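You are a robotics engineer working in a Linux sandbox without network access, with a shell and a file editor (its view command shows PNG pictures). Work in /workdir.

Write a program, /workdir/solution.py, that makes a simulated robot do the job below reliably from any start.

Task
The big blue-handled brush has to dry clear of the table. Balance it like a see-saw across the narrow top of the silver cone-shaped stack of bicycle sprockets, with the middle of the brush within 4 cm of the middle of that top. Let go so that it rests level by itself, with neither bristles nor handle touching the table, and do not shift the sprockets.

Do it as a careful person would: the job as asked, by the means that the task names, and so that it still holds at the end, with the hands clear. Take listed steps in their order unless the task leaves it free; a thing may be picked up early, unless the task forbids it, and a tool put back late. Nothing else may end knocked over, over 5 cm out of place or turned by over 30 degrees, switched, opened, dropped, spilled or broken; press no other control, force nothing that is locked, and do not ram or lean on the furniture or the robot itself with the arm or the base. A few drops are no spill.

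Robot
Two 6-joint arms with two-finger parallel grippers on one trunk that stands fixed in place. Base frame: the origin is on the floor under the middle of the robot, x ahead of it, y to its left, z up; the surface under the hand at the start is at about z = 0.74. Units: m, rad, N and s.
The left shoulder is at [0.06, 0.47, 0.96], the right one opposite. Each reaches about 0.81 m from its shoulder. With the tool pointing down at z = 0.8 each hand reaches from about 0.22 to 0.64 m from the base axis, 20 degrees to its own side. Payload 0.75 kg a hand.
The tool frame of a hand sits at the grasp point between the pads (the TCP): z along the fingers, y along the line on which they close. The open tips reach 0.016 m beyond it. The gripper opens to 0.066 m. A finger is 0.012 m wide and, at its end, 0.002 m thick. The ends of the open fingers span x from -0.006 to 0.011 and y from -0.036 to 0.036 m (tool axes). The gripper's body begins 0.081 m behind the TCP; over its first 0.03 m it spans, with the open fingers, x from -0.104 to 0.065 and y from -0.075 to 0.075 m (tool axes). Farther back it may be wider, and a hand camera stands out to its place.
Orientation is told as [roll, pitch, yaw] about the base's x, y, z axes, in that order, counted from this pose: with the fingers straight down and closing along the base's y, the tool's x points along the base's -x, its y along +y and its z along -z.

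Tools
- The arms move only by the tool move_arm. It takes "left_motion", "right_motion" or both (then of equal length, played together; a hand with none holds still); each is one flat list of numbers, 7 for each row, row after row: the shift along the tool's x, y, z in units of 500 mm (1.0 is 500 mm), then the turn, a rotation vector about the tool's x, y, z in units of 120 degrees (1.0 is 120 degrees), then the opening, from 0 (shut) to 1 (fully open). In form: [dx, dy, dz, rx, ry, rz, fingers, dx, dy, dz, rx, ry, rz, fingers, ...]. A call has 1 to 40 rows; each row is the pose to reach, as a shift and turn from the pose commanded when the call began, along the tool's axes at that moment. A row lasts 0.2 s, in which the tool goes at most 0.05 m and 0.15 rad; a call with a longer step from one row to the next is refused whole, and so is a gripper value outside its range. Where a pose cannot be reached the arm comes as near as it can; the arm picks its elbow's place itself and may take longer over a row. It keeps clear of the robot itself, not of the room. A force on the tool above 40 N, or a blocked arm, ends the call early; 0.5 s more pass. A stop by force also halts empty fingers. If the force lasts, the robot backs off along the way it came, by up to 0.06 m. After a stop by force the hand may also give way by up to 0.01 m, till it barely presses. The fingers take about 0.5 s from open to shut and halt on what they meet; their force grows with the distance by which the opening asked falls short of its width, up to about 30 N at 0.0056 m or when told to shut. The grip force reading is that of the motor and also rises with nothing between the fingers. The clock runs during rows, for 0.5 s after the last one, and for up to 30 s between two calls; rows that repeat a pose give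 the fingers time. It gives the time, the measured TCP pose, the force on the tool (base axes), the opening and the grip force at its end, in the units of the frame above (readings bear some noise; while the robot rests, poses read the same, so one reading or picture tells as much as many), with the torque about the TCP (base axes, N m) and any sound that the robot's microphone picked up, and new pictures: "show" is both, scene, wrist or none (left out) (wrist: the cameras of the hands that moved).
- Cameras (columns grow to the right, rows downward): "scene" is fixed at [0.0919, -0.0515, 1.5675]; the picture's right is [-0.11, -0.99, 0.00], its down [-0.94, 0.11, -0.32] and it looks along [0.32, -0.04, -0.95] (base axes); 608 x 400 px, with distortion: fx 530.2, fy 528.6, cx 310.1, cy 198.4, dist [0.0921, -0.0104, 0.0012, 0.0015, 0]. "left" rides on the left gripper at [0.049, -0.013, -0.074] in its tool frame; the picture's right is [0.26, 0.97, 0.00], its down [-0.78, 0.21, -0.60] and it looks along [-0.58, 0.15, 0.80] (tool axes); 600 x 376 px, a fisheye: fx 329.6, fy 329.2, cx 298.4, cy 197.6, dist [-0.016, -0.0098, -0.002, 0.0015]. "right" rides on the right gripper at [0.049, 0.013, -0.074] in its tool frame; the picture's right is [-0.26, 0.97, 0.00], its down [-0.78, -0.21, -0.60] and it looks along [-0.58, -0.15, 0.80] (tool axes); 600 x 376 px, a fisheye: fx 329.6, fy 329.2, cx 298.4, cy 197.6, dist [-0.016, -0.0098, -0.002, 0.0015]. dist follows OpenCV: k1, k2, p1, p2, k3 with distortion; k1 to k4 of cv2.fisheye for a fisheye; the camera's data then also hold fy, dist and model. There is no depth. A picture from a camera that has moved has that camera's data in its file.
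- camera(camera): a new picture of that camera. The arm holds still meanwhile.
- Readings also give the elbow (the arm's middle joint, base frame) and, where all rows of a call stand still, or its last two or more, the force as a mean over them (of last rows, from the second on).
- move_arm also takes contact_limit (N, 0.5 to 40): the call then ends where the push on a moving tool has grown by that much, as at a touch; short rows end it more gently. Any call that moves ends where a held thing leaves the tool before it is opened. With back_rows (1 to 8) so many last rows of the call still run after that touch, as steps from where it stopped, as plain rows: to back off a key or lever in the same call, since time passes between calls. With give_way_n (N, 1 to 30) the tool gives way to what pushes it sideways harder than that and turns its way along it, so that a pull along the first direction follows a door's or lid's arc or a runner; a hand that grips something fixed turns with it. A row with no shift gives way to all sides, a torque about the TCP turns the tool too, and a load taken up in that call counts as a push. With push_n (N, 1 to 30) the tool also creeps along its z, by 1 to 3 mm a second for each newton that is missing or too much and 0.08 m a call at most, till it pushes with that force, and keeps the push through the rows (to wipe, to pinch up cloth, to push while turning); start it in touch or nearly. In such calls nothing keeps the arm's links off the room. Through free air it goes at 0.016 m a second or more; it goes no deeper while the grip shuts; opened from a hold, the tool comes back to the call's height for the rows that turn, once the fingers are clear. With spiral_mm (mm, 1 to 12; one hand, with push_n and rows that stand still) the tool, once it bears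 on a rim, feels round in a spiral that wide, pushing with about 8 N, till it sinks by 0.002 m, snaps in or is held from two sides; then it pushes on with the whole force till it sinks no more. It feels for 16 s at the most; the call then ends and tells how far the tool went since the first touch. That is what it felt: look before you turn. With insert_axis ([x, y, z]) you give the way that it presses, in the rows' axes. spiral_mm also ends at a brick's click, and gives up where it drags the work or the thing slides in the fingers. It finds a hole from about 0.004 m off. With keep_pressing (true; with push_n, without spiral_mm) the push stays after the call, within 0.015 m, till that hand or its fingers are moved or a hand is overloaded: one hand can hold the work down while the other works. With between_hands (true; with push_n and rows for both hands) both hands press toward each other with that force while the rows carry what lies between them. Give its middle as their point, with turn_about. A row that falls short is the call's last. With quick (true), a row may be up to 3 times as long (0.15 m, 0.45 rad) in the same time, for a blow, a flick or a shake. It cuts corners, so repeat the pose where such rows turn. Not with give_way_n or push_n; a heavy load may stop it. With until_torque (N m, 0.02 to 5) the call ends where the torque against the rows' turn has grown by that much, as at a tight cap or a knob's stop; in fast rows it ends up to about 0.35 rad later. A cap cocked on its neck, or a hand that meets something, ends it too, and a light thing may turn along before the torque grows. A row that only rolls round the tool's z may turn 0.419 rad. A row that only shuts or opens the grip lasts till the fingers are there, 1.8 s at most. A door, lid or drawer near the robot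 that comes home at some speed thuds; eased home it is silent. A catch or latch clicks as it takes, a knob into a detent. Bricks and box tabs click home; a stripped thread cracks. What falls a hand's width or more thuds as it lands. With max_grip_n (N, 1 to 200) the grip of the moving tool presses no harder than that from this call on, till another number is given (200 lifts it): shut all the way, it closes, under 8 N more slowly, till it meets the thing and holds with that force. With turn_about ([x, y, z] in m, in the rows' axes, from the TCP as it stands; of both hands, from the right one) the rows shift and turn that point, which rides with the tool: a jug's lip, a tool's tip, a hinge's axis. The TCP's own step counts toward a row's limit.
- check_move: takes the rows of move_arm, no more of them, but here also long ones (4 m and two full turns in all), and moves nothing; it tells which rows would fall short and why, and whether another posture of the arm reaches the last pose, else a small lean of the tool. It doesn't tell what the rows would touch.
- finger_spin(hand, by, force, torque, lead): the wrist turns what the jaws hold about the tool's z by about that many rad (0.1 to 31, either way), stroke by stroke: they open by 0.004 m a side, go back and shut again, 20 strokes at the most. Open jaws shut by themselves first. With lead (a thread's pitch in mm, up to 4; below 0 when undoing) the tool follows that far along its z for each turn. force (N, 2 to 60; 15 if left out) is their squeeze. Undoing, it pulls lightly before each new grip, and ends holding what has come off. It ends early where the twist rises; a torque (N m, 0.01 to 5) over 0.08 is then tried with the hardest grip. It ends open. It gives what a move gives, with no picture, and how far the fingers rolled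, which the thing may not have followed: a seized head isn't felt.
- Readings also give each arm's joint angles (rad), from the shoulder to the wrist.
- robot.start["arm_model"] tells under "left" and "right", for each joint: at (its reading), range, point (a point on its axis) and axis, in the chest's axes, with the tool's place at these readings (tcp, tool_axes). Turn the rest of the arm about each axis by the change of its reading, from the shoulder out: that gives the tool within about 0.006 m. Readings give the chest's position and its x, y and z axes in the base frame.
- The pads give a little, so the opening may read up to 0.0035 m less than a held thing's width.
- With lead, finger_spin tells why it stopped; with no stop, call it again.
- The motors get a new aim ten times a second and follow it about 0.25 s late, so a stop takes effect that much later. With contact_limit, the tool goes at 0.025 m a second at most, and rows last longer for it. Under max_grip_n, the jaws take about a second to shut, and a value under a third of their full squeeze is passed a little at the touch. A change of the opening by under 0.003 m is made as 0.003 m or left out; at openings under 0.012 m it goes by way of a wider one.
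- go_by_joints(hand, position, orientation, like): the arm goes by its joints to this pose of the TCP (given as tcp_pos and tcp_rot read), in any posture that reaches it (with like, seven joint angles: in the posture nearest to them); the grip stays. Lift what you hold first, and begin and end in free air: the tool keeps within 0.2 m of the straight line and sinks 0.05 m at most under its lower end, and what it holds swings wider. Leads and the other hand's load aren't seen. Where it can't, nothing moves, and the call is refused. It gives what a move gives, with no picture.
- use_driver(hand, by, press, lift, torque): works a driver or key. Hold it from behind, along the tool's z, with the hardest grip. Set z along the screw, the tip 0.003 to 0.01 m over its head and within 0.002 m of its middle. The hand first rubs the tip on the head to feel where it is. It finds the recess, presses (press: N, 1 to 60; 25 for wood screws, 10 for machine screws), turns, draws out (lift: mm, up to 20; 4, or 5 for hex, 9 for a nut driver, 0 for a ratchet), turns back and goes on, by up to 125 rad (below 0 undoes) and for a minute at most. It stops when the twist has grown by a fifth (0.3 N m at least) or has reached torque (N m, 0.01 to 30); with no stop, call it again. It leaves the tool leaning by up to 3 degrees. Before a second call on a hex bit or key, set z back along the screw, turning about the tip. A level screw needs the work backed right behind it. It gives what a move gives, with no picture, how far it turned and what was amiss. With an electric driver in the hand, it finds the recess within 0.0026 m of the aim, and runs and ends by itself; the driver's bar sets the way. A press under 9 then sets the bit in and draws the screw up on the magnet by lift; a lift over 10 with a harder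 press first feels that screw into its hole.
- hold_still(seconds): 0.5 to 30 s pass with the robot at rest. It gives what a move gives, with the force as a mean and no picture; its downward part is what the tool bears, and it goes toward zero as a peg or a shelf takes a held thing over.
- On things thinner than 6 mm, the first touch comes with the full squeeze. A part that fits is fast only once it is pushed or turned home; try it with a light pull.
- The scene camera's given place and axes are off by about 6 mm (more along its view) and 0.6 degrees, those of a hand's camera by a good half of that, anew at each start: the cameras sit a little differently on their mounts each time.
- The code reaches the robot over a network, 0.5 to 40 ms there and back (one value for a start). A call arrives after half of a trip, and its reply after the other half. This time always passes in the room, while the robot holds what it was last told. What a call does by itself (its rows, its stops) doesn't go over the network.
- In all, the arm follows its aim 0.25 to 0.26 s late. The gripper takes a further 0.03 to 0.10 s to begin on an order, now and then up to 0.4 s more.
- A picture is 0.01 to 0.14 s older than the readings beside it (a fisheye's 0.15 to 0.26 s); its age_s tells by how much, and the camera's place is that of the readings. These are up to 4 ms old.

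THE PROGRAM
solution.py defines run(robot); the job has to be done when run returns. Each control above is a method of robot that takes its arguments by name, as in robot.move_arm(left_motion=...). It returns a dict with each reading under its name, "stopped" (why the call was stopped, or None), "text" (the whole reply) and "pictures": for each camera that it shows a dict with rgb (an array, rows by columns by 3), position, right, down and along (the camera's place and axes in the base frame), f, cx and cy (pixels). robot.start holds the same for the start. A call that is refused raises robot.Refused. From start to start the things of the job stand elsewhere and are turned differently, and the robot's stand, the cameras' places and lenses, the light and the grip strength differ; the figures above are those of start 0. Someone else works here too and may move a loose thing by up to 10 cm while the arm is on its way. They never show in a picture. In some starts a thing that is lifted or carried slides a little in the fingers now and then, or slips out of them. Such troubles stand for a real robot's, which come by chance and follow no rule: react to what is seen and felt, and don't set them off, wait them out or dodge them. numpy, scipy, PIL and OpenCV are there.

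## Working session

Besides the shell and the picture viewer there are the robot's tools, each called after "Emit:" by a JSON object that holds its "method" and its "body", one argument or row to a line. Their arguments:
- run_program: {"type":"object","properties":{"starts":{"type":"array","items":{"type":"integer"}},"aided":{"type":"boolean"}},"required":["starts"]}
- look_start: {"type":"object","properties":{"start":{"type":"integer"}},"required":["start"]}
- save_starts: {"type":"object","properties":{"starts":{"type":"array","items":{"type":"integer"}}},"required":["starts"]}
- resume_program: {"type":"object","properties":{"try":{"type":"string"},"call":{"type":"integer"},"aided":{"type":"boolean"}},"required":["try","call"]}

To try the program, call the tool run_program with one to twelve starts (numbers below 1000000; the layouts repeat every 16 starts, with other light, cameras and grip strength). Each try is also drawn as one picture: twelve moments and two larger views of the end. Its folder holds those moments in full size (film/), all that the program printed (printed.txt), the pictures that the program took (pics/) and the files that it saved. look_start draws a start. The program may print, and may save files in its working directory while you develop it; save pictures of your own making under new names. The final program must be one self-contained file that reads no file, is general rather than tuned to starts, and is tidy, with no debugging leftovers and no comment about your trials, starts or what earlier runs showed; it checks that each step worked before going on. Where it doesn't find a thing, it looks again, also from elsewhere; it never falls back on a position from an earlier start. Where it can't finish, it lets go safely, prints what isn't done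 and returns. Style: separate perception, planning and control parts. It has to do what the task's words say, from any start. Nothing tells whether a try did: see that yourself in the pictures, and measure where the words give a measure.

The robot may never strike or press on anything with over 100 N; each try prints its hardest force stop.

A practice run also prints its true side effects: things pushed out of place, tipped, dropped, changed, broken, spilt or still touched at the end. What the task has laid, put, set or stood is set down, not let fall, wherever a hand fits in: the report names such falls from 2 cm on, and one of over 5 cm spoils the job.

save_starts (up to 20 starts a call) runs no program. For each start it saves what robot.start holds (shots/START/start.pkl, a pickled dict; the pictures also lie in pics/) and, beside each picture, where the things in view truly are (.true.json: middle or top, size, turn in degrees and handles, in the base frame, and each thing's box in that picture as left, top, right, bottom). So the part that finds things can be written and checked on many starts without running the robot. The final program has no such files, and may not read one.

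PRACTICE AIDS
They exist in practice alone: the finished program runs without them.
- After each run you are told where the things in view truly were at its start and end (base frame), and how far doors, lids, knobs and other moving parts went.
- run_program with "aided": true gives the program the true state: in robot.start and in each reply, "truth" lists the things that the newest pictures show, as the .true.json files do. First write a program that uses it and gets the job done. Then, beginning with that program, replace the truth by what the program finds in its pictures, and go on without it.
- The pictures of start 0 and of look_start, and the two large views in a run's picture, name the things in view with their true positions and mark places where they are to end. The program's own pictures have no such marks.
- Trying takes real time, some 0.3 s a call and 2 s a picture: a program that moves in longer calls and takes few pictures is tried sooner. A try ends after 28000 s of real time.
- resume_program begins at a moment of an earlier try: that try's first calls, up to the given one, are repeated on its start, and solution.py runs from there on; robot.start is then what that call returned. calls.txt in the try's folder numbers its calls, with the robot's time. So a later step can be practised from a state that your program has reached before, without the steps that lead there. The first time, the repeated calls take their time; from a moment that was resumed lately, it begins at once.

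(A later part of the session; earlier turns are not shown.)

Emit:
{"method": "run_program", "body": {
  "starts": [140,141,142,143,144,145,146,147,148,149,150,151]
}}

```text
start 140: the program ran to its end; ended at 55 s after 37 calls; force stops 0; side effects: none; picture: runs/027_start140/film.png
truly, at the start (base frame, m): degreasing brush middle [0.31, -0.143, 0.748], turned 33.0 degrees; freewheel middle [0.32, 0.064, 0.757], turned 35.0 degrees; freewheel sprockets middle [0.32, 0.064, 0.752], turned to -0.0 degrees (shut 0.0, open 360.0); zip slider middle [0.608, -0.187, 0.765], slid to 0.0 (shut 0.0, open 0.197); handlebar display middle [0.583, -0.081, 0.767], turned -90.0 degrees; plus key middle [0.566, -0.054, 0.785], slid to -0.0 (shut 0.0, open 0.002); power key middle [0.553, -0.056, 0.771], slid to -0.0 (shut 0.0, open 0.002); minus key middle [0.54, -0.058, 0.757], slid to -0.0 (shut 0.0, open 0.002); grease brush middle [0.38, 0.32, 0.746], turned -10.0 degrees; display lead middle [0.573, 0.039, 0.752]; throttle grip middle [0.654, 0.031, 0.76], turned to -0.0 degrees (shut 0.0, open 65.0); case lid middle [0.718, -0.262, 0.78], turned to -0.0 degrees (shut 0.0, open 170.0)
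truly, at the end (base frame, m): degreasing brush middle [0.319, 0.072, 0.781], turned -76.0 degrees; freewheel middle [0.32, 0.064, 0.757], turned 35.0 degrees; grease brush middle [0.38, 0.32, 0.746], turned -10.0 degrees; display plug middle [0.575, 0.396, 0.744], turned 180.0 degrees; cut-off brake middle [0.618, -0.708, 0.756], turned -90.0 degrees; zip slider middle [0.608, -0.187, 0.765], slid to 0.0 (shut 0.0, open 0.197); freewheel sprockets middle [0.32, 0.064, 0.752], turned to 0.0 degrees (shut 0.0, open 360.0)
truly, parts that move: freewheel sprockets turns from 0 (shut) to 360 (open) degrees: -0 at the start, -0 to -0 on the way, 0 at the end; zip slider slides from 0 (shut) to 197 (open) mm: 0 at the start, 0 to 0 on the way, 0 at the end; plus key slides from 0 (shut) to 2 (open) mm: -0 at the start, -0 to -0 on the way, -0 at the end; power key slides from 0 (shut) to 2 (open) mm: -0 at the start, -0 to -0 on the way, -0 at the end; minus key slides from 0 (shut) to 2 (open) mm: -0 at the start, -0 to -0 on the way, -0 at the end; throttle grip turns from 0 (shut) to 65 (open) degrees: -0 at the start, -0 to -0 on the way, -0 at the end; case lid turns from 0 (shut) to 170 (open) degrees: -0 at the start, -0 to -0 on the way, -0 at the end; left clamp screw turns from 0 (shut) to 360 (open) degrees: 0 at the start, 0 to 0 on the way, 0 at the end
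Done: the brush rests level on the sprocket stack.

start 141: the program ran to its end; ended at 87 s after 59 calls; force stops 0; side effects: none; picture: runs/027_start141/film.png
truly, at the start (base frame, m): degreasing brush middle [0.31, -0.193, 0.748], turned -117.0 degrees; freewheel middle [0.31, 0.151, 0.757], turned 28.0 degrees; freewheel sprockets middle [0.31, 0.151, 0.752], turned to 0.0 degrees (shut 0.0, open 360.0); plus key middle [0.516, -0.104, 0.785], slid to -0.0 (shut 0.0, open 0.002); power key middle [0.503, -0.106, 0.771], slid to -0.0 (shut 0.0, open 0.002); minus key middle [0.49, -0.107, 0.757], slid to -0.0 (shut 0.0, open 0.002); handlebar display middle [0.533, -0.131, 0.767], turned -90.0 degrees; grease brush middle [0.33, 0.27, 0.746], turned -10.0 degrees; display lead middle [0.523, -0.011, 0.752]; zip slider middle [0.558, -0.237, 0.765], slid to 0.0 (shut 0.0, open 0.197); throttle grip middle [0.604, -0.019, 0.76], turned to -0.0 degrees (shut 0.0, open 65.0); display plug middle [0.525, 0.346, 0.744], turned 180.0 degrees; hose clamp middle [0.669, -0.096, 0.75], turned -90.0 degrees; torque arm middle [0.678, -0.085, 0.742], turned -90.0 degrees; throttle lead middle [0.664, 0.203, 0.744]; axle plate middle [0.681, -0.106, 0.742], turned -90.0 degrees
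truly, at the end (base frame, m): degreasing brush middle [0.308, 0.153, 0.782], turned -64.0 degrees; freewheel middle [0.31, 0.151, 0.757], turned 28.0 degrees; grease brush middle [0.33, 0.27, 0.746], turned -10.0 degrees; display plug middle [0.525, 0.346, 0.744], turned 180.0 degrees; zip slider middle [0.558, -0.237, 0.765], slid to 0.0 (shut 0.0, open 0.197); freewheel sprockets middle [0.31, 0.151, 0.752], turned to -0.0 degrees (shut 0.0, open 360.0); case lid middle [0.668, -0.312, 0.78], turned to -0.0 degrees (shut 0.0, open 170.0); handlebar display middle [0.533, -0.131, 0.767], turned -90.0 degrees; zip case middle [0.668, -0.312, 0.754], turned -78.0 degrees; cut-off brake middle [0.568, -0.758, 0.756], turned -90.0 degrees; minus key middle [0.49, -0.107, 0.757], slid to -0.0 (shut 0.0, open 0.002); power key middle [0.503, -0.106, 0.771], slid to -0.0 (shut 0.0, open 0.002); plus key middle [0.516, -0.104, 0.785], slid to -0.0 (shut 0.0, open 0.002)
truly, parts that move: freewheel sprockets turns from 0 (shut) to 360 (open) degrees: 0 at the start, 0 to 0 on the way, -0 at the end; plus key slides from 0 (shut) to 2 (open) mm: -0 at the start, -0 to -0 on the way, -0 at the end; power key slides from 0 (shut) to 2 (open) mm: -0 at the start, -0 to -0 on the way, -0 at the end; minus key slides from 0 (shut) to 2 (open) mm: -0 at the start, -0 to -0 on the way, -0 at the end; zip slider slides from 0 (shut) to 197 (open) mm: 0 at the start, 0 to 0 on the way, 0 at the end; throttle grip turns from 0 (shut) to 65 (open) degrees: -0 at the start, -0 to -0 on the way, -0 at the end; left clamp band turns from 0 (shut) to 15 (open) degrees: -0 at the start, -0 to -0 on the way, -0 at the end; case lid turns from 0 (shut) to 170 (open) degrees: -0 at the start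, -0 to -0 on the way, -0 at the end
Done: the brush rests level on the sprocket stack.

start 142: the program ran to its end; ended at 80 s after 54 calls; force stops 0; side effects: none; picture: runs/027_start142/film.png
truly, at the start (base frame, m): degreasing brush middle [0.381, -0.104, 0.748], turned -68.0 degrees; freewheel middle [0.405, 0.137, 0.758], turned 3.0 degrees; grease brush middle [0.33, 0.27, 0.746], turned -10.0 degrees; freewheel sprockets middle [0.405, 0.137, 0.753], turned to 0.1 degrees (shut 0.0, open 360.0); display plug middle [0.525, 0.346, 0.744], turned 180.0 degrees; plus key middle [0.516, -0.104, 0.785], slid to -0.0 (shut 0.0, open 0.002); power key middle [0.503, -0.106, 0.771], slid to -0.0 (shut 0.0, open 0.002); minus key middle [0.49, -0.108, 0.757], slid to -0.0 (shut 0.0, open 0.002); handlebar display middle [0.533, -0.131, 0.767], turned -90.0 degrees; display lead middle [0.523, -0.011, 0.752]; zip slider middle [0.558, -0.237, 0.765], slid to 0.0 (shut 0.0, open 0.197); throttle lead middle [0.664, 0.202, 0.744]; throttle grip middle [0.604, -0.019, 0.76], turned to -0.0 degrees (shut 0.0, open 65.0); twist throttle middle [0.68, -0.015, 0.761], turned -78.0 degrees; left clamp screw middle [0.663, -0.115, 0.75], turned to 0.0 degrees (shut 0.0, open 360.0); hose clamp middle [0.669, -0.096, 0.75], turned -90.0 degrees
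truly, at the end (base frame, m): degreasing brush middle [0.408, 0.141, 0.782], turned -110.0 degrees; freewheel middle [0.405, 0.137, 0.758], turned 3.0 degrees; grease brush middle [0.33, 0.27, 0.746], turned -10.0 degrees; display plug middle [0.525, 0.346, 0.744], turned 180.0 degrees; zip slider middle [0.558, -0.237, 0.765], slid to 0.0 (shut 0.0, open 0.197); freewheel sprockets middle [0.405, 0.137, 0.753], turned to 0.1 degrees (shut 0.0, open 360.0); case lid middle [0.668, -0.312, 0.78], turned to -0.0 degrees (shut 0.0, open 170.0); zip case middle [0.668, -0.312, 0.754], turned -78.0 degrees; handlebar display middle [0.533, -0.131, 0.767], turned -90.0 degrees; cut-off brake middle [0.568, -0.758, 0.756], turned -90.0 degrees; minus key middle [0.49, -0.108, 0.757], slid to -0.0 (shut 0.0, open 0.002); power key middle [0.503, -0.106, 0.771], slid to -0.0 (shut 0.0, open 0.002); plus key middle [0.516, -0.104, 0.785], slid to -0.0 (shut 0.0, open 0.002)
truly, parts that move: freewheel sprockets turns from 0 (shut) to 360 (open) degrees: 0.1 at the start, 0.1 to 0.1 on the way, 0.1 at the end; plus key slides from 0 (shut) to 2 (open) mm: -0 at the start, -0 to -0 on the way, -0 at the end; power key slides from 0 (shut) to 2 (open) mm: -0 at the start, -0 to -0 on the way, -0 at the end; minus key slides from 0 (shut) to 2 (open) mm: -0 at the start, -0 to -0 on the way, -0 at the end; zip slider slides from 0 (shut) to 197 (open) mm: 0 at the start, 0 to 0 on the way, 0 at the end; throttle grip turns from 0 (shut) to 65 (open) degrees: -0 at the start, -0 to -0 on the way, -0 at the end; left clamp screw turns from 0 (shut) to 360 (open) degrees: 0 at the start, 0 to 0 on the way, 0 at the end; case lid turns from 0 (shut) to 170 (open) degrees: -0 at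 the start, -0 to -0 on the way, -0 at the end
Done: the brush rests level on the sprocket stack.

start 143: the program ran to its end; ended at 92 s after 49 calls; force stops 0; side effects: none; picture: runs/027_start143/film.png
truly, at the start (base frame, m): degreasing brush middle [0.357, -0.259, 0.748], turned 147.0 degrees; freewheel middle [0.383, -0.029, 0.757], turned -169.0 degrees; freewheel sprockets middle [0.383, -0.029, 0.752], turned to 0.0 degrees (shut 0.0, open 360.0); zip slider middle [0.608, -0.237, 0.765], slid to 0.0 (shut 0.0, open 0.197); handlebar display middle [0.583, -0.131, 0.767], turned -90.0 degrees; plus key middle [0.566, -0.104, 0.785], slid to -0.0 (shut 0.0, open 0.002); power key middle [0.553, -0.106, 0.771], slid to -0.0 (shut 0.0, open 0.002); display lead middle [0.573, -0.011, 0.752]; minus key middle [0.54, -0.108, 0.757], slid to -0.0 (shut 0.0, open 0.002); grease brush middle [0.38, 0.27, 0.746], turned -10.0 degrees; case lid middle [0.718, -0.312, 0.78], turned to -0.0 degrees (shut 0.0, open 170.0); zip case middle [0.718, -0.312, 0.754], turned -78.0 degrees; throttle grip middle [0.654, -0.019, 0.76], turned to -0.0 degrees (shut 0.0, open 65.0)
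truly, at the end (base frame, m): degreasing brush middle [0.383, -0.035, 0.782], turned 69.0 degrees; freewheel middle [0.383, -0.029, 0.757], turned -169.0 degrees; grease brush middle [0.38, 0.27, 0.746], turned -10.0 degrees; display plug middle [0.575, 0.346, 0.744], turned 180.0 degrees; zip slider middle [0.608, -0.237, 0.765], slid to 0.0 (shut 0.0, open 0.197); handlebar display middle [0.583, -0.131, 0.767], turned -90.0 degrees; case lid middle [0.718, -0.312, 0.78], turned to -0.0 degrees (shut 0.0, open 170.0)
truly, parts that move: freewheel sprockets turns from 0 (shut) to 360 (open) degrees: 0 at the start, 0 to 0 on the way, -0 at the end; zip slider slides from 0 (shut) to 197 (open) mm: 0 at the start, 0 to 0 on the way, 0 at the end; plus key slides from 0 (shut) to 2 (open) mm: -0 at the start, -0 to -0 on the way, -0 at the end; power key slides from 0 (shut) to 2 (open) mm: -0 at the start, -0 to -0 on the way, -0 at the end; minus key slides from 0 (shut) to 2 (open) mm: -0 at the start, -0 to -0 on the way, -0 at the end; case lid turns from 0 (shut) to 170 (open) degrees: -0 at the start, -0 to -0 on the way, -0 at the end; throttle grip turns from 0 (shut) to 65 (open) degrees: -0 at the start, -0 to -0 on the way, -0 at the end; left clamp screw turns from 0 (shut) to 360 (open) degrees: 0 at the start, 0 to 0 on the way, 0 at the end
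Looking again: the brush has moved.
Done: the brush rests level on the sprocket stack.

start 144: the program ran to its end; ended at 54 s after 36 calls; force stops 0; side effects: none; picture: runs/027_start144/film.png
truly, at the start (base frame, m): degreasing brush middle [0.385, -0.129, 0.748], turned 14.0 degrees; freewheel middle [0.425, 0.001, 0.757], turned -92.0 degrees; freewheel sprockets middle [0.425, 0.001, 0.752], turned to 0.0 degrees (shut 0.0, open 360.0); plus key middle [0.566, -0.154, 0.785], slid to -0.0 (shut 0.0, open 0.002); power key middle [0.553, -0.156, 0.771], slid to -0.0 (shut 0.0, open 0.002); handlebar display middle [0.583, -0.181, 0.767], turned -90.0 degrees; minus key middle [0.54, -0.158, 0.757], slid to -0.0 (shut 0.0, open 0.002); zip slider middle [0.608, -0.287, 0.765], slid to 0.0 (shut 0.0, open 0.197); grease brush middle [0.38, 0.22, 0.746], turned -10.0 degrees; display lead middle [0.573, -0.061, 0.752]; case lid middle [0.718, -0.362, 0.78], turned to -0.0 degrees (shut 0.0, open 170.0); throttle grip middle [0.654, -0.069, 0.76], turned to -0.0 degrees (shut 0.0, open 65.0); left clamp screw middle [0.713, -0.165, 0.75], turned to 0.0 degrees (shut 0.0, open 360.0); zip case middle [0.718, -0.362, 0.754], turned -78.0 degrees; hose clamp middle [0.719, -0.146, 0.75], turned -90.0 degrees; right clamp screw middle [0.742, -0.23, 0.75], turned to -0.0 degrees (shut 0.0, open 360.0)
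truly, at the end (base frame, m): degreasing brush middle [0.428, 0.003, 0.782], turned -102.0 degrees; freewheel middle [0.425, 0.001, 0.757], turned -92.0 degrees; grease brush middle [0.38, 0.22, 0.746], turned -10.0 degrees; display plug middle [0.575, 0.296, 0.744], turned 180.0 degrees; zip slider middle [0.608, -0.287, 0.765], slid to 0.0 (shut 0.0, open 0.197); handlebar display middle [0.583, -0.181, 0.767], turned -90.0 degrees; minus key middle [0.54, -0.158, 0.757], slid to -0.0 (shut 0.0, open 0.002); power key middle [0.553, -0.156, 0.771], slid to -0.0 (shut 0.0, open 0.002); plus key middle [0.566, -0.154, 0.785], slid to -0.0 (shut 0.0, open 0.002); case lid middle [0.718, -0.362, 0.78], turned to -0.0 degrees (shut 0.0, open 170.0); zip case middle [0.718, -0.362, 0.754], turned -78.0 degrees
truly, parts that move: freewheel sprockets turns from 0 (shut) to 360 (open) degrees: 0 at the start, 0 to 0 on the way, -0 at the end; plus key slides from 0 (shut) to 2 (open) mm: -0 at the start, -0 to -0 on the way, -0 at the end; power key slides from 0 (shut) to 2 (open) mm: -0 at the start, -0 to -0 on the way, -0 at the end; minus key slides from 0 (shut) to 2 (open) mm: -0 at the start, -0 to -0 on the way, -0 at the end; zip slider slides from 0 (shut) to 197 (open) mm: 0 at the start, 0 to 0 on the way, 0 at the end; case lid turns from 0 (shut) to 170 (open) degrees: -0 at the start, -0 to -0 on the way, -0 at the end; throttle grip turns from 0 (shut) to 65 (open) degrees: -0 at the start, -0 to -0 on the way, -0 at the end; left clamp screw turns from 0 (shut) to 360 (open) degrees: 0 at the start, 0 to 0 on the way, 0 at the end
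Done: the brush rests level on the sprocket stack.

start 145: the program ran to its end; ended at 71 s after 42 calls; force stops 0; side effects: none; picture: runs/027_start145/film.png
truly, at the start (base frame, m): degreasing brush middle [0.345, -0.159, 0.748], turned -15.0 degrees; freewheel middle [0.38, 0.075, 0.757], turned 46.0 degrees; freewheel sprockets middle [0.38, 0.075, 0.752], turned to 0.0 degrees (shut 0.0, open 360.0); plus key middle [0.566, -0.154, 0.785], slid to -0.0 (shut 0.0, open 0.002); power key middle [0.553, -0.156, 0.771], slid to -0.0 (shut 0.0, open 0.002); minus key middle [0.54, -0.158, 0.757], slid to -0.0 (shut 0.0, open 0.002); handlebar display middle [0.583, -0.181, 0.767], turned -90.0 degrees; grease brush middle [0.38, 0.22, 0.746], turned -10.0 degrees; zip slider middle [0.608, -0.287, 0.765], slid to 0.0 (shut 0.0, open 0.197); display lead middle [0.573, -0.061, 0.752]; throttle grip middle [0.654, -0.069, 0.76], turned to -0.0 degrees (shut 0.0, open 65.0); display plug middle [0.575, 0.296, 0.744], turned 180.0 degrees; hose clamp middle [0.719, -0.146, 0.75], turned -90.0 degrees; case lid middle [0.718, -0.362, 0.78], turned to -0.0 degrees (shut 0.0, open 170.0); torque arm middle [0.728, -0.135, 0.742], turned -90.0 degrees; axle plate middle [0.731, -0.156, 0.742], turned -90.0 degrees
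truly, at the end (base frame, m): degreasing brush middle [0.302, 0.115, 0.782], turned -81.0 degrees; freewheel middle [0.301, 0.11, 0.757], turned 47.0 degrees; grease brush middle [0.38, 0.22, 0.746], turned -10.0 degrees; display plug middle [0.575, 0.296, 0.744], turned 180.0 degrees; zip slider middle [0.608, -0.287, 0.765], slid to 0.0 (shut 0.0, open 0.197); freewheel sprockets middle [0.301, 0.11, 0.752], turned to -0.2 degrees (shut 0.0, open 360.0); handlebar display middle [0.583, -0.181, 0.767], turned -90.0 degrees; minus key middle [0.54, -0.158, 0.757], slid to -0.0 (shut 0.0, open 0.002); power key middle [0.553, -0.156, 0.771], slid to -0.0 (shut 0.0, open 0.002); plus key middle [0.566, -0.154, 0.785], slid to -0.0 (shut 0.0, open 0.002); case lid middle [0.718, -0.362, 0.78], turned to -0.0 degrees (shut 0.0, open 170.0); zip case middle [0.718, -0.362, 0.754], turned -78.0 degrees
truly, parts that move: freewheel sprockets turns from 0 (shut) to 360 (open) degrees: 0 at the start, -0.2 to 0 on the way, -0.2 at the end; plus key slides from 0 (shut) to 2 (open) mm: -0 at the start, -0 to -0 on the way, -0 at the end; power key slides from 0 (shut) to 2 (open) mm: -0 at the start, -0 to -0 on the way, -0 at the end; minus key slides from 0 (shut) to 2 (open) mm: -0 at the start, -0 to -0 on the way, -0 at the end; zip slider slides from 0 (shut) to 197 (open) mm: 0 at the start, 0 to 0 on the way, 0 at the end; throttle grip turns from 0 (shut) to 65 (open) degrees: -0 at the start, -0 to -0 on the way, -0 at the end; case lid turns from 0 (shut) to 170 (open) degrees: -0 at the start, -0 to -0 on the way, -0 at the end; left clamp band turns from 0 (shut) to 15 (open) degrees: -0 at the start, -0 to -0 on the way, -0 at the end
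Looking again: the stack is not where it was.
Done: the brush rests level on the sprocket stack.

start 146: the program ran to its end; ended at 55 s after 34 calls; force stops 0; side effects: none; picture: runs/027_start146/film.png
truly, at the start (base frame, m): degreasing brush middle [0.359, -0.111, 0.748], turned -176.0 degrees; freewheel middle [0.272, 0.029, 0.757], turned 29.0 degrees; freewheel sprockets middle [0.272, 0.029, 0.752], turned to 0.0 degrees (shut 0.0, open 360.0); grease brush middle [0.38, 0.27, 0.746], turned -10.0 degrees; zip slider middle [0.608, -0.237, 0.765], slid to 0.0 (shut 0.0, open 0.197); handlebar display middle [0.583, -0.131, 0.767], turned -90.0 degrees; plus key middle [0.566, -0.104, 0.785], slid to -0.0 (shut 0.0, open 0.002); power key middle [0.553, -0.106, 0.771], slid to -0.0 (shut 0.0, open 0.002); minus key middle [0.54, -0.108, 0.757], slid to -0.0 (shut 0.0, open 0.002); display lead middle [0.573, -0.011, 0.752]; case lid middle [0.718, -0.312, 0.78], turned to -0.0 degrees (shut 0.0, open 170.0); throttle grip middle [0.654, -0.019, 0.76], turned to -0.0 degrees (shut 0.0, open 65.0); zip case middle [0.718, -0.312, 0.754], turned -78.0 degrees; display plug middle [0.575, 0.346, 0.744], turned 180.0 degrees; hose clamp middle [0.749, -0.161, 0.75], turned -90.0 degrees; hose clamp middle [0.719, -0.096, 0.75], turned -90.0 degrees
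truly, at the end (base frame, m): degreasing brush middle [0.275, 0.024, 0.782], turned 111.0 degrees; freewheel middle [0.272, 0.029, 0.757], turned 29.0 degrees; grease brush middle [0.38, 0.27, 0.746], turned -10.0 degrees; display plug middle [0.575, 0.346, 0.744], turned 180.0 degrees; zip slider middle [0.608, -0.237, 0.765], slid to 0.0 (shut 0.0, open 0.197); handlebar display middle [0.583, -0.131, 0.767], turned -90.0 degrees; case lid middle [0.718, -0.312, 0.78], turned to -0.0 degrees (shut 0.0, open 170.0)
truly, parts that move: freewheel sprockets turns from 0 (shut) to 360 (open) degrees: 0 at the start, 0 to 0 on the way, -0 at the end; zip slider slides from 0 (shut) to 197 (open) mm: 0 at the start, 0 to 0 on the way, 0 at the end; plus key slides from 0 (shut) to 2 (open) mm: -0 at the start, -0 to -0 on the way, -0 at the end; power key slides from 0 (shut) to 2 (open) mm: -0 at the start, -0 to -0 on the way, -0 at the end; minus key slides from 0 (shut) to 2 (open) mm: -0 at the start, -0 to -0 on the way, -0 at the end; case lid turns from 0 (shut) to 170 (open) degrees: -0 at the start, -0 to -0 on the way, -0 at the end; throttle grip turns from 0 (shut) to 65 (open) degrees: -0 at the start, -0 to -0 on the way, -0 at the end; left clamp band turns from 0 (shut) to 15 (open) degrees: -0 at the start, -0 to -0 on the way, -0 at the end
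Done: the brush rests level on the sprocket stack.

start 147: the program ran to its end; ended at 98 s after 72 calls; force stops 0; side effects: none; picture: runs/027_start147/film.png
truly, at the start (base frame, m): degreasing brush middle [0.359, -0.263, 0.748], turned -28.0 degrees; freewheel middle [0.345, 0.18, 0.757], turned -11.0 degrees; freewheel sprockets middle [0.345, 0.18, 0.752], turned to 0.0 degrees (shut 0.0, open 360.0); grease brush middle [0.38, 0.27, 0.746], turned -10.0 degrees; plus key middle [0.566, -0.104, 0.785], slid to -0.0 (shut 0.0, open 0.002); power key middle [0.553, -0.106, 0.771], slid to -0.0 (shut 0.0, open 0.002); display lead middle [0.573, -0.011, 0.752]; minus key middle [0.54, -0.108, 0.757], slid to -0.0 (shut 0.0, open 0.002); handlebar display middle [0.583, -0.131, 0.767], turned -90.0 degrees; zip slider middle [0.608, -0.237, 0.765], slid to 0.0 (shut 0.0, open 0.197); display plug middle [0.575, 0.346, 0.744], turned 180.0 degrees; throttle grip middle [0.654, -0.019, 0.76], turned to -0.0 degrees (shut 0.0, open 65.0); throttle lead middle [0.714, 0.202, 0.744]; twist throttle middle [0.73, -0.015, 0.761], turned -78.0 degrees; case lid middle [0.718, -0.312, 0.78], turned to -0.0 degrees (shut 0.0, open 170.0); hose clamp middle [0.719, -0.096, 0.75], turned -90.0 degrees
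truly, at the end (base frame, m): degreasing brush middle [0.344, 0.182, 0.782], turned -43.0 degrees; freewheel middle [0.345, 0.18, 0.757], turned -11.0 degrees; grease brush middle [0.38, 0.27, 0.746], turned -10.0 degrees; display plug middle [0.575, 0.346, 0.744], turned 180.0 degrees; freewheel sprockets middle [0.345, 0.18, 0.752], turned to 0.0 degrees (shut 0.0, open 360.0); zip slider middle [0.608, -0.237, 0.765], slid to 0.0 (shut 0.0, open 0.197); handlebar display middle [0.583, -0.131, 0.767], turned -90.0 degrees; case lid middle [0.718, -0.312, 0.78], turned to -0.0 degrees (shut 0.0, open 170.0)
truly, parts that move: freewheel sprockets turns from 0 (shut) to 360 (open) degrees: 0 at the start, 0 to 0 on the way, 0 at the end; plus key slides from 0 (shut) to 2 (open) mm: -0 at the start, -0 to -0 on the way, -0 at the end; power key slides from 0 (shut) to 2 (open) mm: -0 at the start, -0 to -0 on the way, -0 at the end; minus key slides from 0 (shut) to 2 (open) mm: -0 at the start, -0 to -0 on the way, -0 at the end; zip slider slides from 0 (shut) to 197 (open) mm: 0 at the start, 0 to 0 on the way, 0 at the end; throttle grip turns from 0 (shut) to 65 (open) degrees: -0 at the start, -0 to -0 on the way, -0 at the end; case lid turns from 0 (shut) to 170 (open) degrees: -0 at the start, -0 to -0 on the way, -0 at the end; left clamp band turns from 0 (shut) to 15 (open) degrees: -0 at the start, -0 to -0 on the way, -0 at the end
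Looking again: the brush has moved.
Done: the brush rests level on the sprocket stack.

start 148: the program ran to its end; ended at 137 s after 87 calls; force stops 0; side effects: none; picture: runs/027_start148/film.png
truly, at the start (base frame, m): degreasing brush middle [0.414, -0.235, 0.748], turned -48.0 degrees; freewheel middle [0.445, 0.073, 0.757], turned 119.0 degrees; freewheel sprockets middle [0.445, 0.073, 0.752], turned to 0.0 degrees (shut 0.0, open 360.0); grease brush middle [0.43, 0.22, 0.746], turned -10.0 degrees; power key middle [0.603, -0.156, 0.771], slid to -0.0 (shut 0.0, open 0.002); minus key middle [0.59, -0.158, 0.757], slid to -0.0 (shut 0.0, open 0.002); plus key middle [0.616, -0.154, 0.785], slid to -0.0 (shut 0.0, open 0.002); handlebar display middle [0.633, -0.181, 0.767], turned -90.0 degrees; zip slider middle [0.658, -0.287, 0.765], slid to 0.0 (shut 0.0, open 0.197); display lead middle [0.623, -0.061, 0.752]; display plug middle [0.625, 0.296, 0.744], turned 180.0 degrees
truly, at the end (base frame, m): degreasing brush middle [0.45, 0.073, 0.782], turned -167.0 degrees; freewheel middle [0.445, 0.073, 0.757], turned 119.0 degrees; grease brush middle [0.43, 0.22, 0.746], turned -10.0 degrees; display plug middle [0.625, 0.296, 0.744], turned 180.0 degrees; zip slider middle [0.658, -0.287, 0.765], slid to 0.0 (shut 0.0, open 0.197); handlebar display middle [0.633, -0.181, 0.767], turned -90.0 degrees; minus key middle [0.59, -0.158, 0.757], slid to -0.0 (shut 0.0, open 0.002); freewheel sprockets middle [0.445, 0.073, 0.752], turned to 0.0 degrees (shut 0.0, open 360.0); power key middle [0.603, -0.156, 0.771], slid to -0.0 (shut 0.0, open 0.002)
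truly, parts that move: freewheel sprockets turns from 0 (shut) to 360 (open) degrees: 0 at the start, 0 to 0 on the way, 0 at the end; power key slides from 0 (shut) to 2 (open) mm: -0 at the start, -0 to -0 on the way, -0 at the end; minus key slides from 0 (shut) to 2 (open) mm: -0 at the start, -0 to -0 on the way, -0 at the end; plus key slides from 0 (shut) to 2 (open) mm: -0 at the start, -0 to -0 on the way, -0 at the end; zip slider slides from 0 (shut) to 197 (open) mm: 0 at the start, 0 to 0 on the way, 0 at the end; throttle grip turns from 0 (shut) to 65 (open) degrees: -0 at the start, -0 to -0 on the way, -0 at the end; left clamp band turns from 0 (shut) to 15 (open) degrees: -0 at the start, -0 to -0 on the way, -0 at the end; case lid turns from 0 (shut) to 170 (open) degrees: -0 at the start, -0 to -0 on the way, -0 at the end
Looking again: the left arm stopped (stopped in row 1 (left hand): the held thing left the tool; the commanded pose is now the measured one).
Done: the brush rests level on the sprocket stack.

start 149: the program ran to its end; ended at 108 s after 69 calls; force stops 0; side effects: none; picture: runs/027_start149/film.png
truly, at the start (base frame, m): degreasing brush middle [0.402, -0.209, 0.748], turned 49.0 degrees; freewheel middle [0.432, 0.119, 0.757], turned 69.0 degrees; plus key middle [0.566, -0.054, 0.785], slid to -0.0 (shut 0.0, open 0.002); freewheel sprockets middle [0.432, 0.119, 0.752], turned to 0.0 degrees (shut 0.0, open 360.0); power key middle [0.553, -0.056, 0.771], slid to -0.0 (shut 0.0, open 0.002); minus key middle [0.54, -0.058, 0.757], slid to -0.0 (shut 0.0, open 0.002); handlebar display middle [0.583, -0.081, 0.767], turned -90.0 degrees; zip slider middle [0.608, -0.187, 0.765],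 slid to 0.0 (shut 0.0, open 0.197); grease brush middle [0.38, 0.32, 0.746], turned -10.0 degrees; display lead middle [0.573, 0.039, 0.752]; throttle grip middle [0.654, 0.031, 0.76], turned to -0.0 degrees (shut 0.0, open 65.0); case lid middle [0.718, -0.262, 0.78], turned to -0.0 degrees (shut 0.0, open 170.0); hose clamp middle [0.719, -0.046, 0.75], turned -90.0 degrees; zip case middle [0.718, -0.262, 0.754], turned -78.0 degrees; hose clamp middle [0.749, -0.111, 0.75], turned -90.0 degrees; torque arm middle [0.728, -0.035, 0.742], turned -90.0 degrees
truly, at the end (base frame, m): degreasing brush middle [0.435, 0.12, 0.782], turned -151.0 degrees; freewheel middle [0.432, 0.119, 0.757], turned 69.0 degrees; grease brush middle [0.38, 0.32, 0.746], turned -10.0 degrees; display plug middle [0.575, 0.396, 0.744], turned 180.0 degrees; freewheel sprockets middle [0.432, 0.119, 0.752], turned to -0.0 degrees (shut 0.0, open 360.0); cut-off brake middle [0.618, -0.708, 0.756], turned -90.0 degrees; zip slider middle [0.608, -0.187, 0.765], slid to 0.0 (shut 0.0, open 0.197)
truly, parts that move: plus key slides from 0 (shut) to 2 (open) mm: -0 at the start, -0 to -0 on the way, -0 at the end; freewheel sprockets turns from 0 (shut) to 360 (open) degrees: 0 at the start, 0 to 0 on the way, -0 at the end; power key slides from 0 (shut) to 2 (open) mm: -0 at the start, -0 to -0 on the way, -0 at the end; minus key slides from 0 (shut) to 2 (open) mm: -0 at the start, -0 to -0 on the way, -0 at the end; zip slider slides from 0 (shut) to 197 (open) mm: 0 at the start, 0 to 0 on the way, 0 at the end; throttle grip turns from 0 (shut) to 65 (open) degrees: -0 at the start, -0 to -0 on the way, -0 at the end; case lid turns from 0 (shut) to 170 (open) degrees: -0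 at the start, -0 to -0 on the way, -0 at the end; left clamp screw turns from 0 (shut) to 360 (open) degrees: 0 at the start, 0 to 0 on the way, 0 at the end
Looking again: the brush has moved.
Done: the brush rests level on the sprocket stack.

start 150: the program ran to its end; ended at 132 s after 74 calls; force stops 0; side effects: none; picture: runs/027_start150/film.png
truly, at the start (base frame, m): degreasing brush middle [0.327, -0.065, 0.748], turned 163.0 degrees; freewheel middle [0.406, 0.19, 0.757], turned 18.0 degrees; grease brush middle [0.38, 0.32, 0.746], turned -10.0 degrees; power key middle [0.553, -0.056, 0.771], slid to -0.0 (shut 0.0, open 0.002); plus key middle [0.566, -0.054, 0.785], slid to -0.0 (shut 0.0, open 0.002); minus key middle [0.54, -0.057, 0.757], slid to -0.0 (shut 0.0, open 0.002); freewheel sprockets middle [0.406, 0.19, 0.752], turned to 0.0 degrees (shut 0.0, open 360.0); handlebar display middle [0.583, -0.081, 0.767], turned -90.0 degrees; zip slider middle [0.608, -0.187, 0.765], slid to 0.0 (shut 0.0, open 0.197); display lead middle [0.573, 0.039, 0.752]; display plug middle [0.575, 0.396, 0.744], turned 180.0 degrees; throttle grip middle [0.654, 0.031, 0.76], turned to -0.0 degrees (shut 0.0, open 65.0); hose clamp middle [0.719, -0.046, 0.75], turned -90.0 degrees; case lid middle [0.718, -0.262, 0.78], turned to -0.0 degrees (shut 0.0, open 170.0); torque arm middle [0.728, -0.035, 0.742], turned -90.0 degrees; axle plate middle [0.731, -0.056, 0.742], turned -90.0 degrees
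truly, at the end (base frame, m): degreasing brush middle [0.403, 0.187, 0.782], turned 44.0 degrees; freewheel middle [0.406, 0.19, 0.757], turned 18.0 degrees; grease brush middle [0.38, 0.32, 0.746], turned -10.0 degrees; display plug middle [0.575, 0.396, 0.744], turned 180.0 degrees; freewheel sprockets middle [0.406, 0.19, 0.752], turned to 0.0 degrees (shut 0.0, open 360.0); cut-off brake middle [0.618, -0.708, 0.756], turned -90.0 degrees; zip slider middle [0.608, -0.187, 0.765], slid to 0.0 (shut 0.0, open 0.197)
truly, parts that move: power key slides from 0 (shut) to 2 (open) mm: -0 at the start, -0 to -0 on the way, -0 at the end; plus key slides from 0 (shut) to 2 (open) mm: -0 at the start, -0 to -0 on the way, -0 at the end; minus key slides from 0 (shut) to 2 (open) mm: -0 at the start, -0 to -0 on the way, -0 at the end; freewheel sprockets turns from 0 (shut) to 360 (open) degrees: 0 at the start, 0 to 0 on the way, 0 at the end; zip slider slides from 0 (shut) to 197 (open) mm: 0 at the start, 0 to 0 on the way, 0 at the end; throttle grip turns from 0 (shut) to 65 (open) degrees: -0 at the start, -0 to -0 on the way, -0 at the end; case lid turns from 0 (shut) to 170 (open) degrees: -0 at the start, -0 to -0 on the way, -0 at the end; left clamp band turns from 0 (shut) to 15 (open) degrees: -0 at the start, -0 to -0 on the way, -0 at the end
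Looking again: the right arm stopped (stopped in row 5 (right hand): the held thing left the tool; the commanded pose is now the measured one).
Looking again: the right arm stopped (stopped in row 5 (right hand): the held thing left the tool; the commanded pose is now the measured one).
Done: the brush rests level on the sprocket stack.

start 151: the program ran to its end; ended at 191 s after 134 calls; force stops 0; side effects: none; picture: runs/027_start151/film.png
truly, at the start (base frame, m): degreasing brush middle [0.298, -0.107, 0.748], turned -28.0 degrees; freewheel middle [0.302, 0.19, 0.757], turned 30.0 degrees; grease brush middle [0.38, 0.27, 0.746], turned -10.0 degrees; display plug middle [0.575, 0.346, 0.744], turned 180.0 degrees; freewheel sprockets middle [0.302, 0.19, 0.752], turned to 0.0 degrees (shut 0.0, open 360.0); power key middle [0.553, -0.106, 0.771], slid to -0.0 (shut 0.0, open 0.002); plus key middle [0.566, -0.104, 0.785], slid to -0.0 (shut 0.0, open 0.002); minus key middle [0.54, -0.108, 0.757], slid to -0.0 (shut 0.0, open 0.002); handlebar display middle [0.583, -0.131, 0.767], turned -90.0 degrees; display lead middle [0.573, -0.011, 0.752]; throttle lead middle [0.714, 0.202, 0.744]; zip slider middle [0.608, -0.237, 0.765], slid to 0.0 (shut 0.0, open 0.197); throttle grip middle [0.654, -0.019, 0.76], turned to -0.0 degrees (shut 0.0, open 65.0); hose clamp middle [0.719, -0.096, 0.75], turned -90.0 degrees; torque arm middle [0.728, -0.085, 0.742], turned -90.0 degrees
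truly, at the end (base frame, m): degreasing brush middle [0.3, 0.195, 0.782], turned -60.0 degrees; freewheel middle [0.302, 0.19, 0.757], turned 30.0 degrees; grease brush middle [0.38, 0.27, 0.746], turned -10.0 degrees; display plug middle [0.575, 0.346, 0.744], turned 180.0 degrees; freewheel sprockets middle [0.302, 0.19, 0.752], turned to 0.0 degrees (shut 0.0, open 360.0); zip slider middle [0.608, -0.237, 0.765], slid to 0.0 (shut 0.0, open 0.197); handlebar display middle [0.583, -0.131, 0.767], turned -90.0 degrees; case lid middle [0.718, -0.312, 0.78], turned to -0.0 degrees (shut 0.0, open 170.0)
truly, parts that move: freewheel sprockets turns from 0 (shut) to 360 (open) degrees: 0 at the start, 0 to 0 on the way, 0 at the end; power key slides from 0 (shut) to 2 (open) mm: -0 at the start, -0 to -0 on the way, -0 at the end; plus key slides from 0 (shut) to 2 (open) mm: -0 at the start, -0 to -0 on the way, -0 at the end; minus key slides from 0 (shut) to 2 (open) mm: -0 at the start, -0 to -0 on the way, -0 at the end; zip slider slides from 0 (shut) to 197 (open) mm: 0 at the start, 0 to 0 on the way, 0 at the end; throttle grip turns from 0 (shut) to 65 (open) degrees: -0 at the start, -0 to -0 on the way, -0 at the end; case lid turns from 0 (shut) to 170 (open) degrees: -0 at the start, -0 to -0 on the way, -0 at the end; left clamp band turns from 0 (shut) to 15 (open) degrees: -0 at the start, -0 to -0 on the way, -0 at the end
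Looking again: the brush has moved.
Looking again: the left arm stopped (stopped in row 6 (left hand): the held thing left the tool; the commanded pose is now the measured one).
Looking again: the left arm stopped (stopped in row 6 (left hand): the held thing left the tool; the commanded pose is now the measured one).
Done: the brush rests level on the sprocket stack.
```

View /workdir/runs/027_start145/film.png

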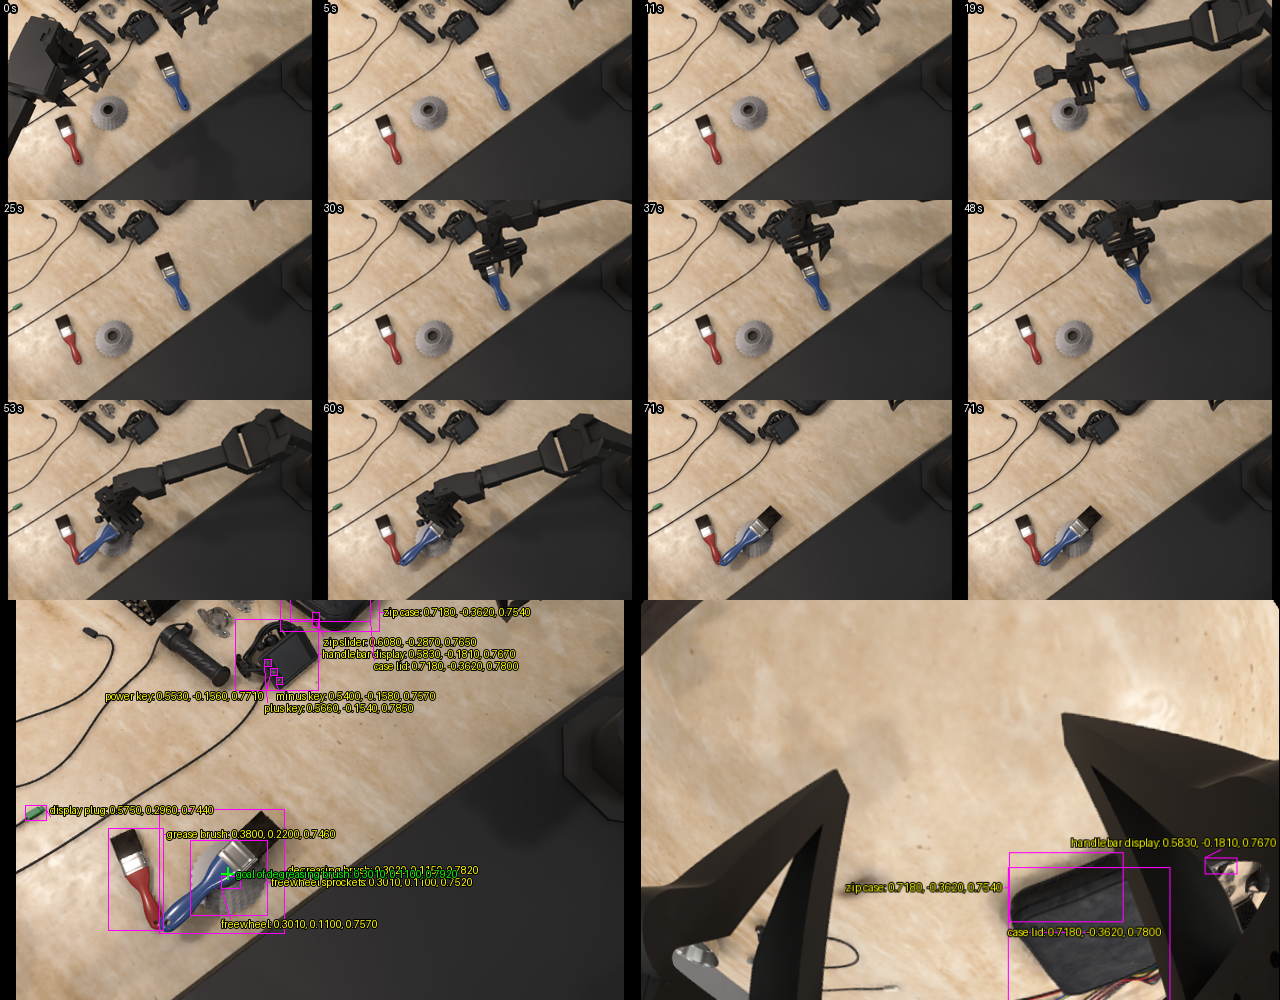

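View /workdir/runs/027_start151/film.png

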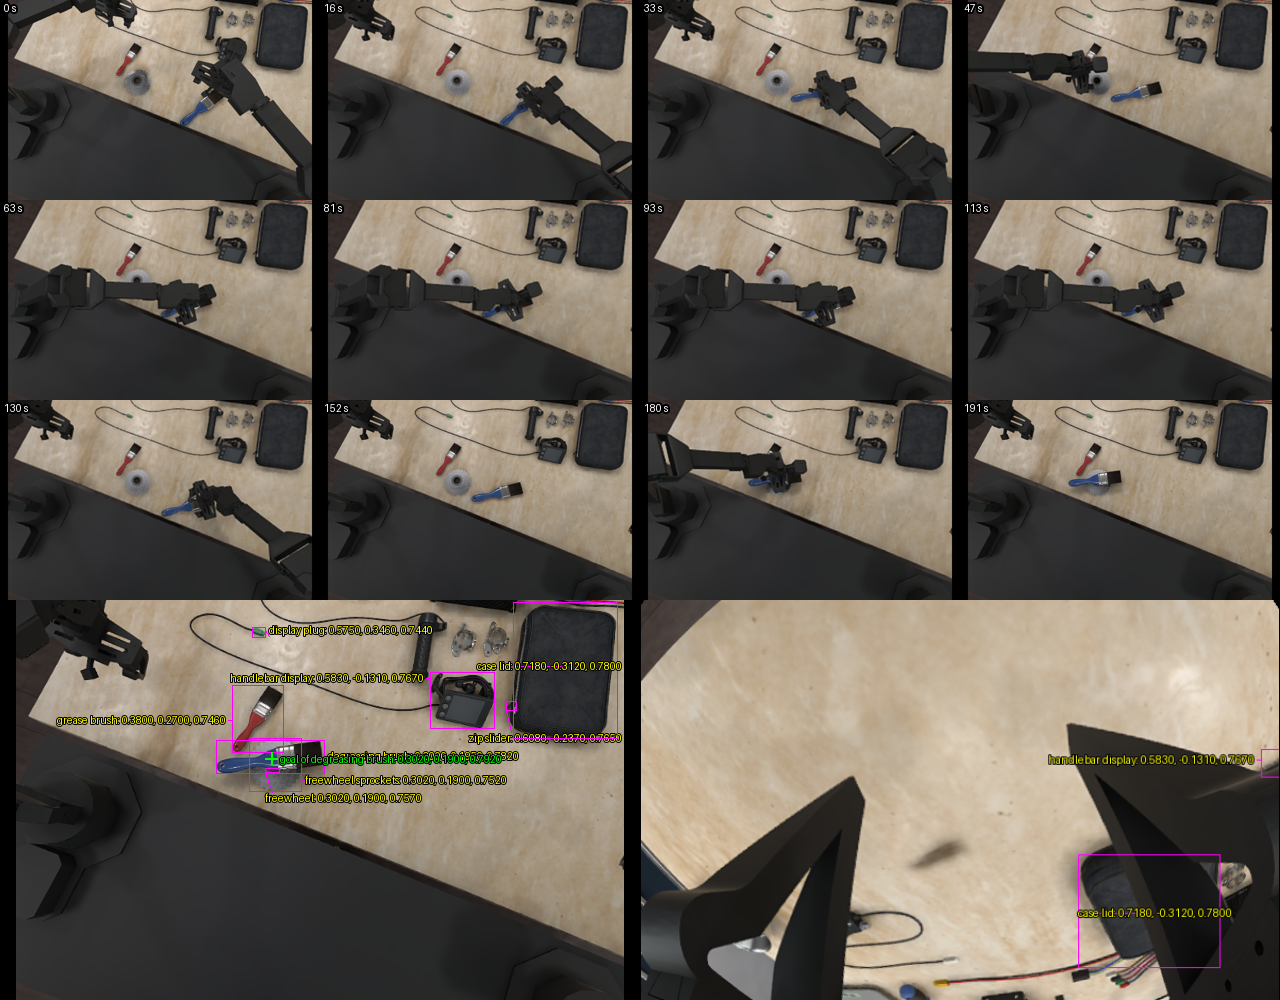

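```bash
cd /workdir; ls runs/027_start143 runs/027_start143/pics | head -60; cat runs/027_start145/calls.txt | cut -c1-160 | head -20
```

```text
runs/027_start143:
calls.txt
film
film.png
pics
printed.txt
solution.py

runs/027_start143/pics:
000_left.json
000_left.png
000_right.json
000_right.png
000_scene.json
000_scene.png
003_scene.json
003_scene.png
007_right.json
007_right.png
011_right.json
011_right.png
017_right.json
017_right.png
022_scene.json
022_scene.png
026_right.json
026_right.png
029_right.json
029_right.png
033_right.json
033_right.png
035_right.json
035_right.png
038_right.json
038_right.png
041_right.json
041_right.png
044_right.json
044_right.png
048_right.json
048_right.png
051_right.json
051_right.png
059_right.json
059_right.png
062_scene.json
062_scene.png
1 3.0 s move_arm
2 5.1 s move_arm
3 5.1 s camera
4 10.8 s move_arm
5 13.5 s move_arm
6 14.2 s move_arm
7 19.2 s move_arm
8 20.2 s move_arm
9 20.9 s move_arm
10 24.6 s move_arm
11 24.6 s camera
12 29.0 s move_arm
13 29.7 s move_arm
14 33.1 s move_arm
15 33.8 s move_arm
16 37.2 s move_arm
17 38.7 s move_arm
18 39.4 s move_arm
19 40.2 s move_arm
20 40.9 s move_arm
```

```bash
cd /workdir; cat dev/frames.py | head -30; for s in 143 145 147 149 151; do echo == $s; ls runs/027_start$s/pics | grep png | tr '\n' ' '; echo; done; ls runs/027_start145/film
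```

```text
import sys; from rep import *
import rep as R
def frames(specs,n=3,scale=0.9):
    out=[]
    for run,calls in specs:
        keep=[]; R.mosaic=lambda ims,*a: keep.extend(ims); R.rep(run,0,True)
        L=pickle.load(open(f'/workdir/runs/{run}/log.pkl','rb')); L=[x for x in L[1:] if not x[0].startswith('note')]
        idx=[i+1 for i,x in enumerate(L) for c in (x[2].get('pictures') or {})]
        out+=[keep[idx.index(c)] for c in calls]
    mosaic(out,n,'/workdir/pics/m.png',scale)
if __name__=='__main__':
    frames([(a.split(':')[0],list(map(int,a.split(':')[1].split(',')))) for a in sys.argv[1:]])
== 143
000_left.png 000_right.png 000_scene.png 003_scene.png 007_right.png 011_right.png 017_right.png 022_scene.png 026_right.png 029_right.png 033_right.png 035_right.png 038_right.png 041_right.png 044_right.png 048_right.png 051_right.png 059_right.png 062_scene.png 
== 145
000_left.png 000_right.png 000_scene.png 004_scene.png 008_right.png 012_right.png 015_scene.png 017_right.png 020_right.png 026_right.png 028_right.png 031_right.png 034_right.png 039_right.png 041_right.png 049_right.png 053_scene.png 
== 147
000_left.png 000_right.png 000_scene.png 003_scene.png 005_right.png 010_right.png 014_scene.png 016_right.png 021_right.png 023_right.png 026_right.png 028_right.png 032_right.png 034_right.png 047_scene.png 049_left.png 052_left.png 055_left.png 059_left.png 063_left.png 066_left.png 069_left.png 073_left.png 075_left.png 084_left.png 086_scene.png 
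== 149
000_left.png 000_right.png 000_scene.png 004_scene.png 006_right.png 010_right.png 012_right.png 014_right.png 017_right.png 021_right.png 023_right.png 035_scene.png 038_left.png 040_left.png 045_left.png 049_scene.png 051_left.png 054_left.png 060_left.png 062_left.png 065_left.png 068_left.png 072_left.png 075_left.png 084_left.png 087_scene.png 
== 151
000_left.png 000_right.png 000_scene.png 003_scene.png 005_right.png 010_right.png 013_right.png 016_right.png 018_right.png 022_right.png 025_right.png 035_scene.png 037_left.png 040_left.png 044_left.png 048_scene.png 050_left.png 053_left.png 057_left.png 059_left.png 061_left.png 064_left.png 072_scene.png 074_left.png 077_left.png 081_left.png 084_left.png 087_left.png 094_scene.png 096_right.png 100_right.png 103_right.png 107_right.png 109_right.png 112_right.png 115_right.png 125_scene.png 127_left.png 129_left.png 133_left.png 135_left.png 137_left.png 141_left.png 144_left.png 148_left.png 156_left.png 159_scene.png 
00_0s.png
01_5s.png
02_11s.png
03_19s.png
04_25s.png
05_30s.png
06_37s.png
07_48s.png
08_53s.png
09_60s.png
10_71s.png
11_71s.png
```

```bash
cd /workdir; python3 - <<'E'
import cv2,numpy as np
rows=[('143',['003_scene','011_right','017_right','022_scene']),('147',['003_scene','005_right','010_right','014_scene']),('149',['035_scene','040_left','045_left','049_scene']),('151',['035_scene','040_left','044_left','048_scene']),('145',['004_scene','008_right','012_right','015_scene'])]
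out=[]
for s,ns in rows:
    r=[]
    for n in ns:
        im=cv2.resize(cv2.imread(f'runs/027_start{s}/pics/{n}.png'),(420,270))
        cv2.putText(im,s+' '+n,(5,18),0,0.55,(0,255,0),2); r.append(im)
    out.append(np.hstack(r))
cv2.imwrite('pics/m.png',np.vstack(out))
E
```

```text
(no output)
```

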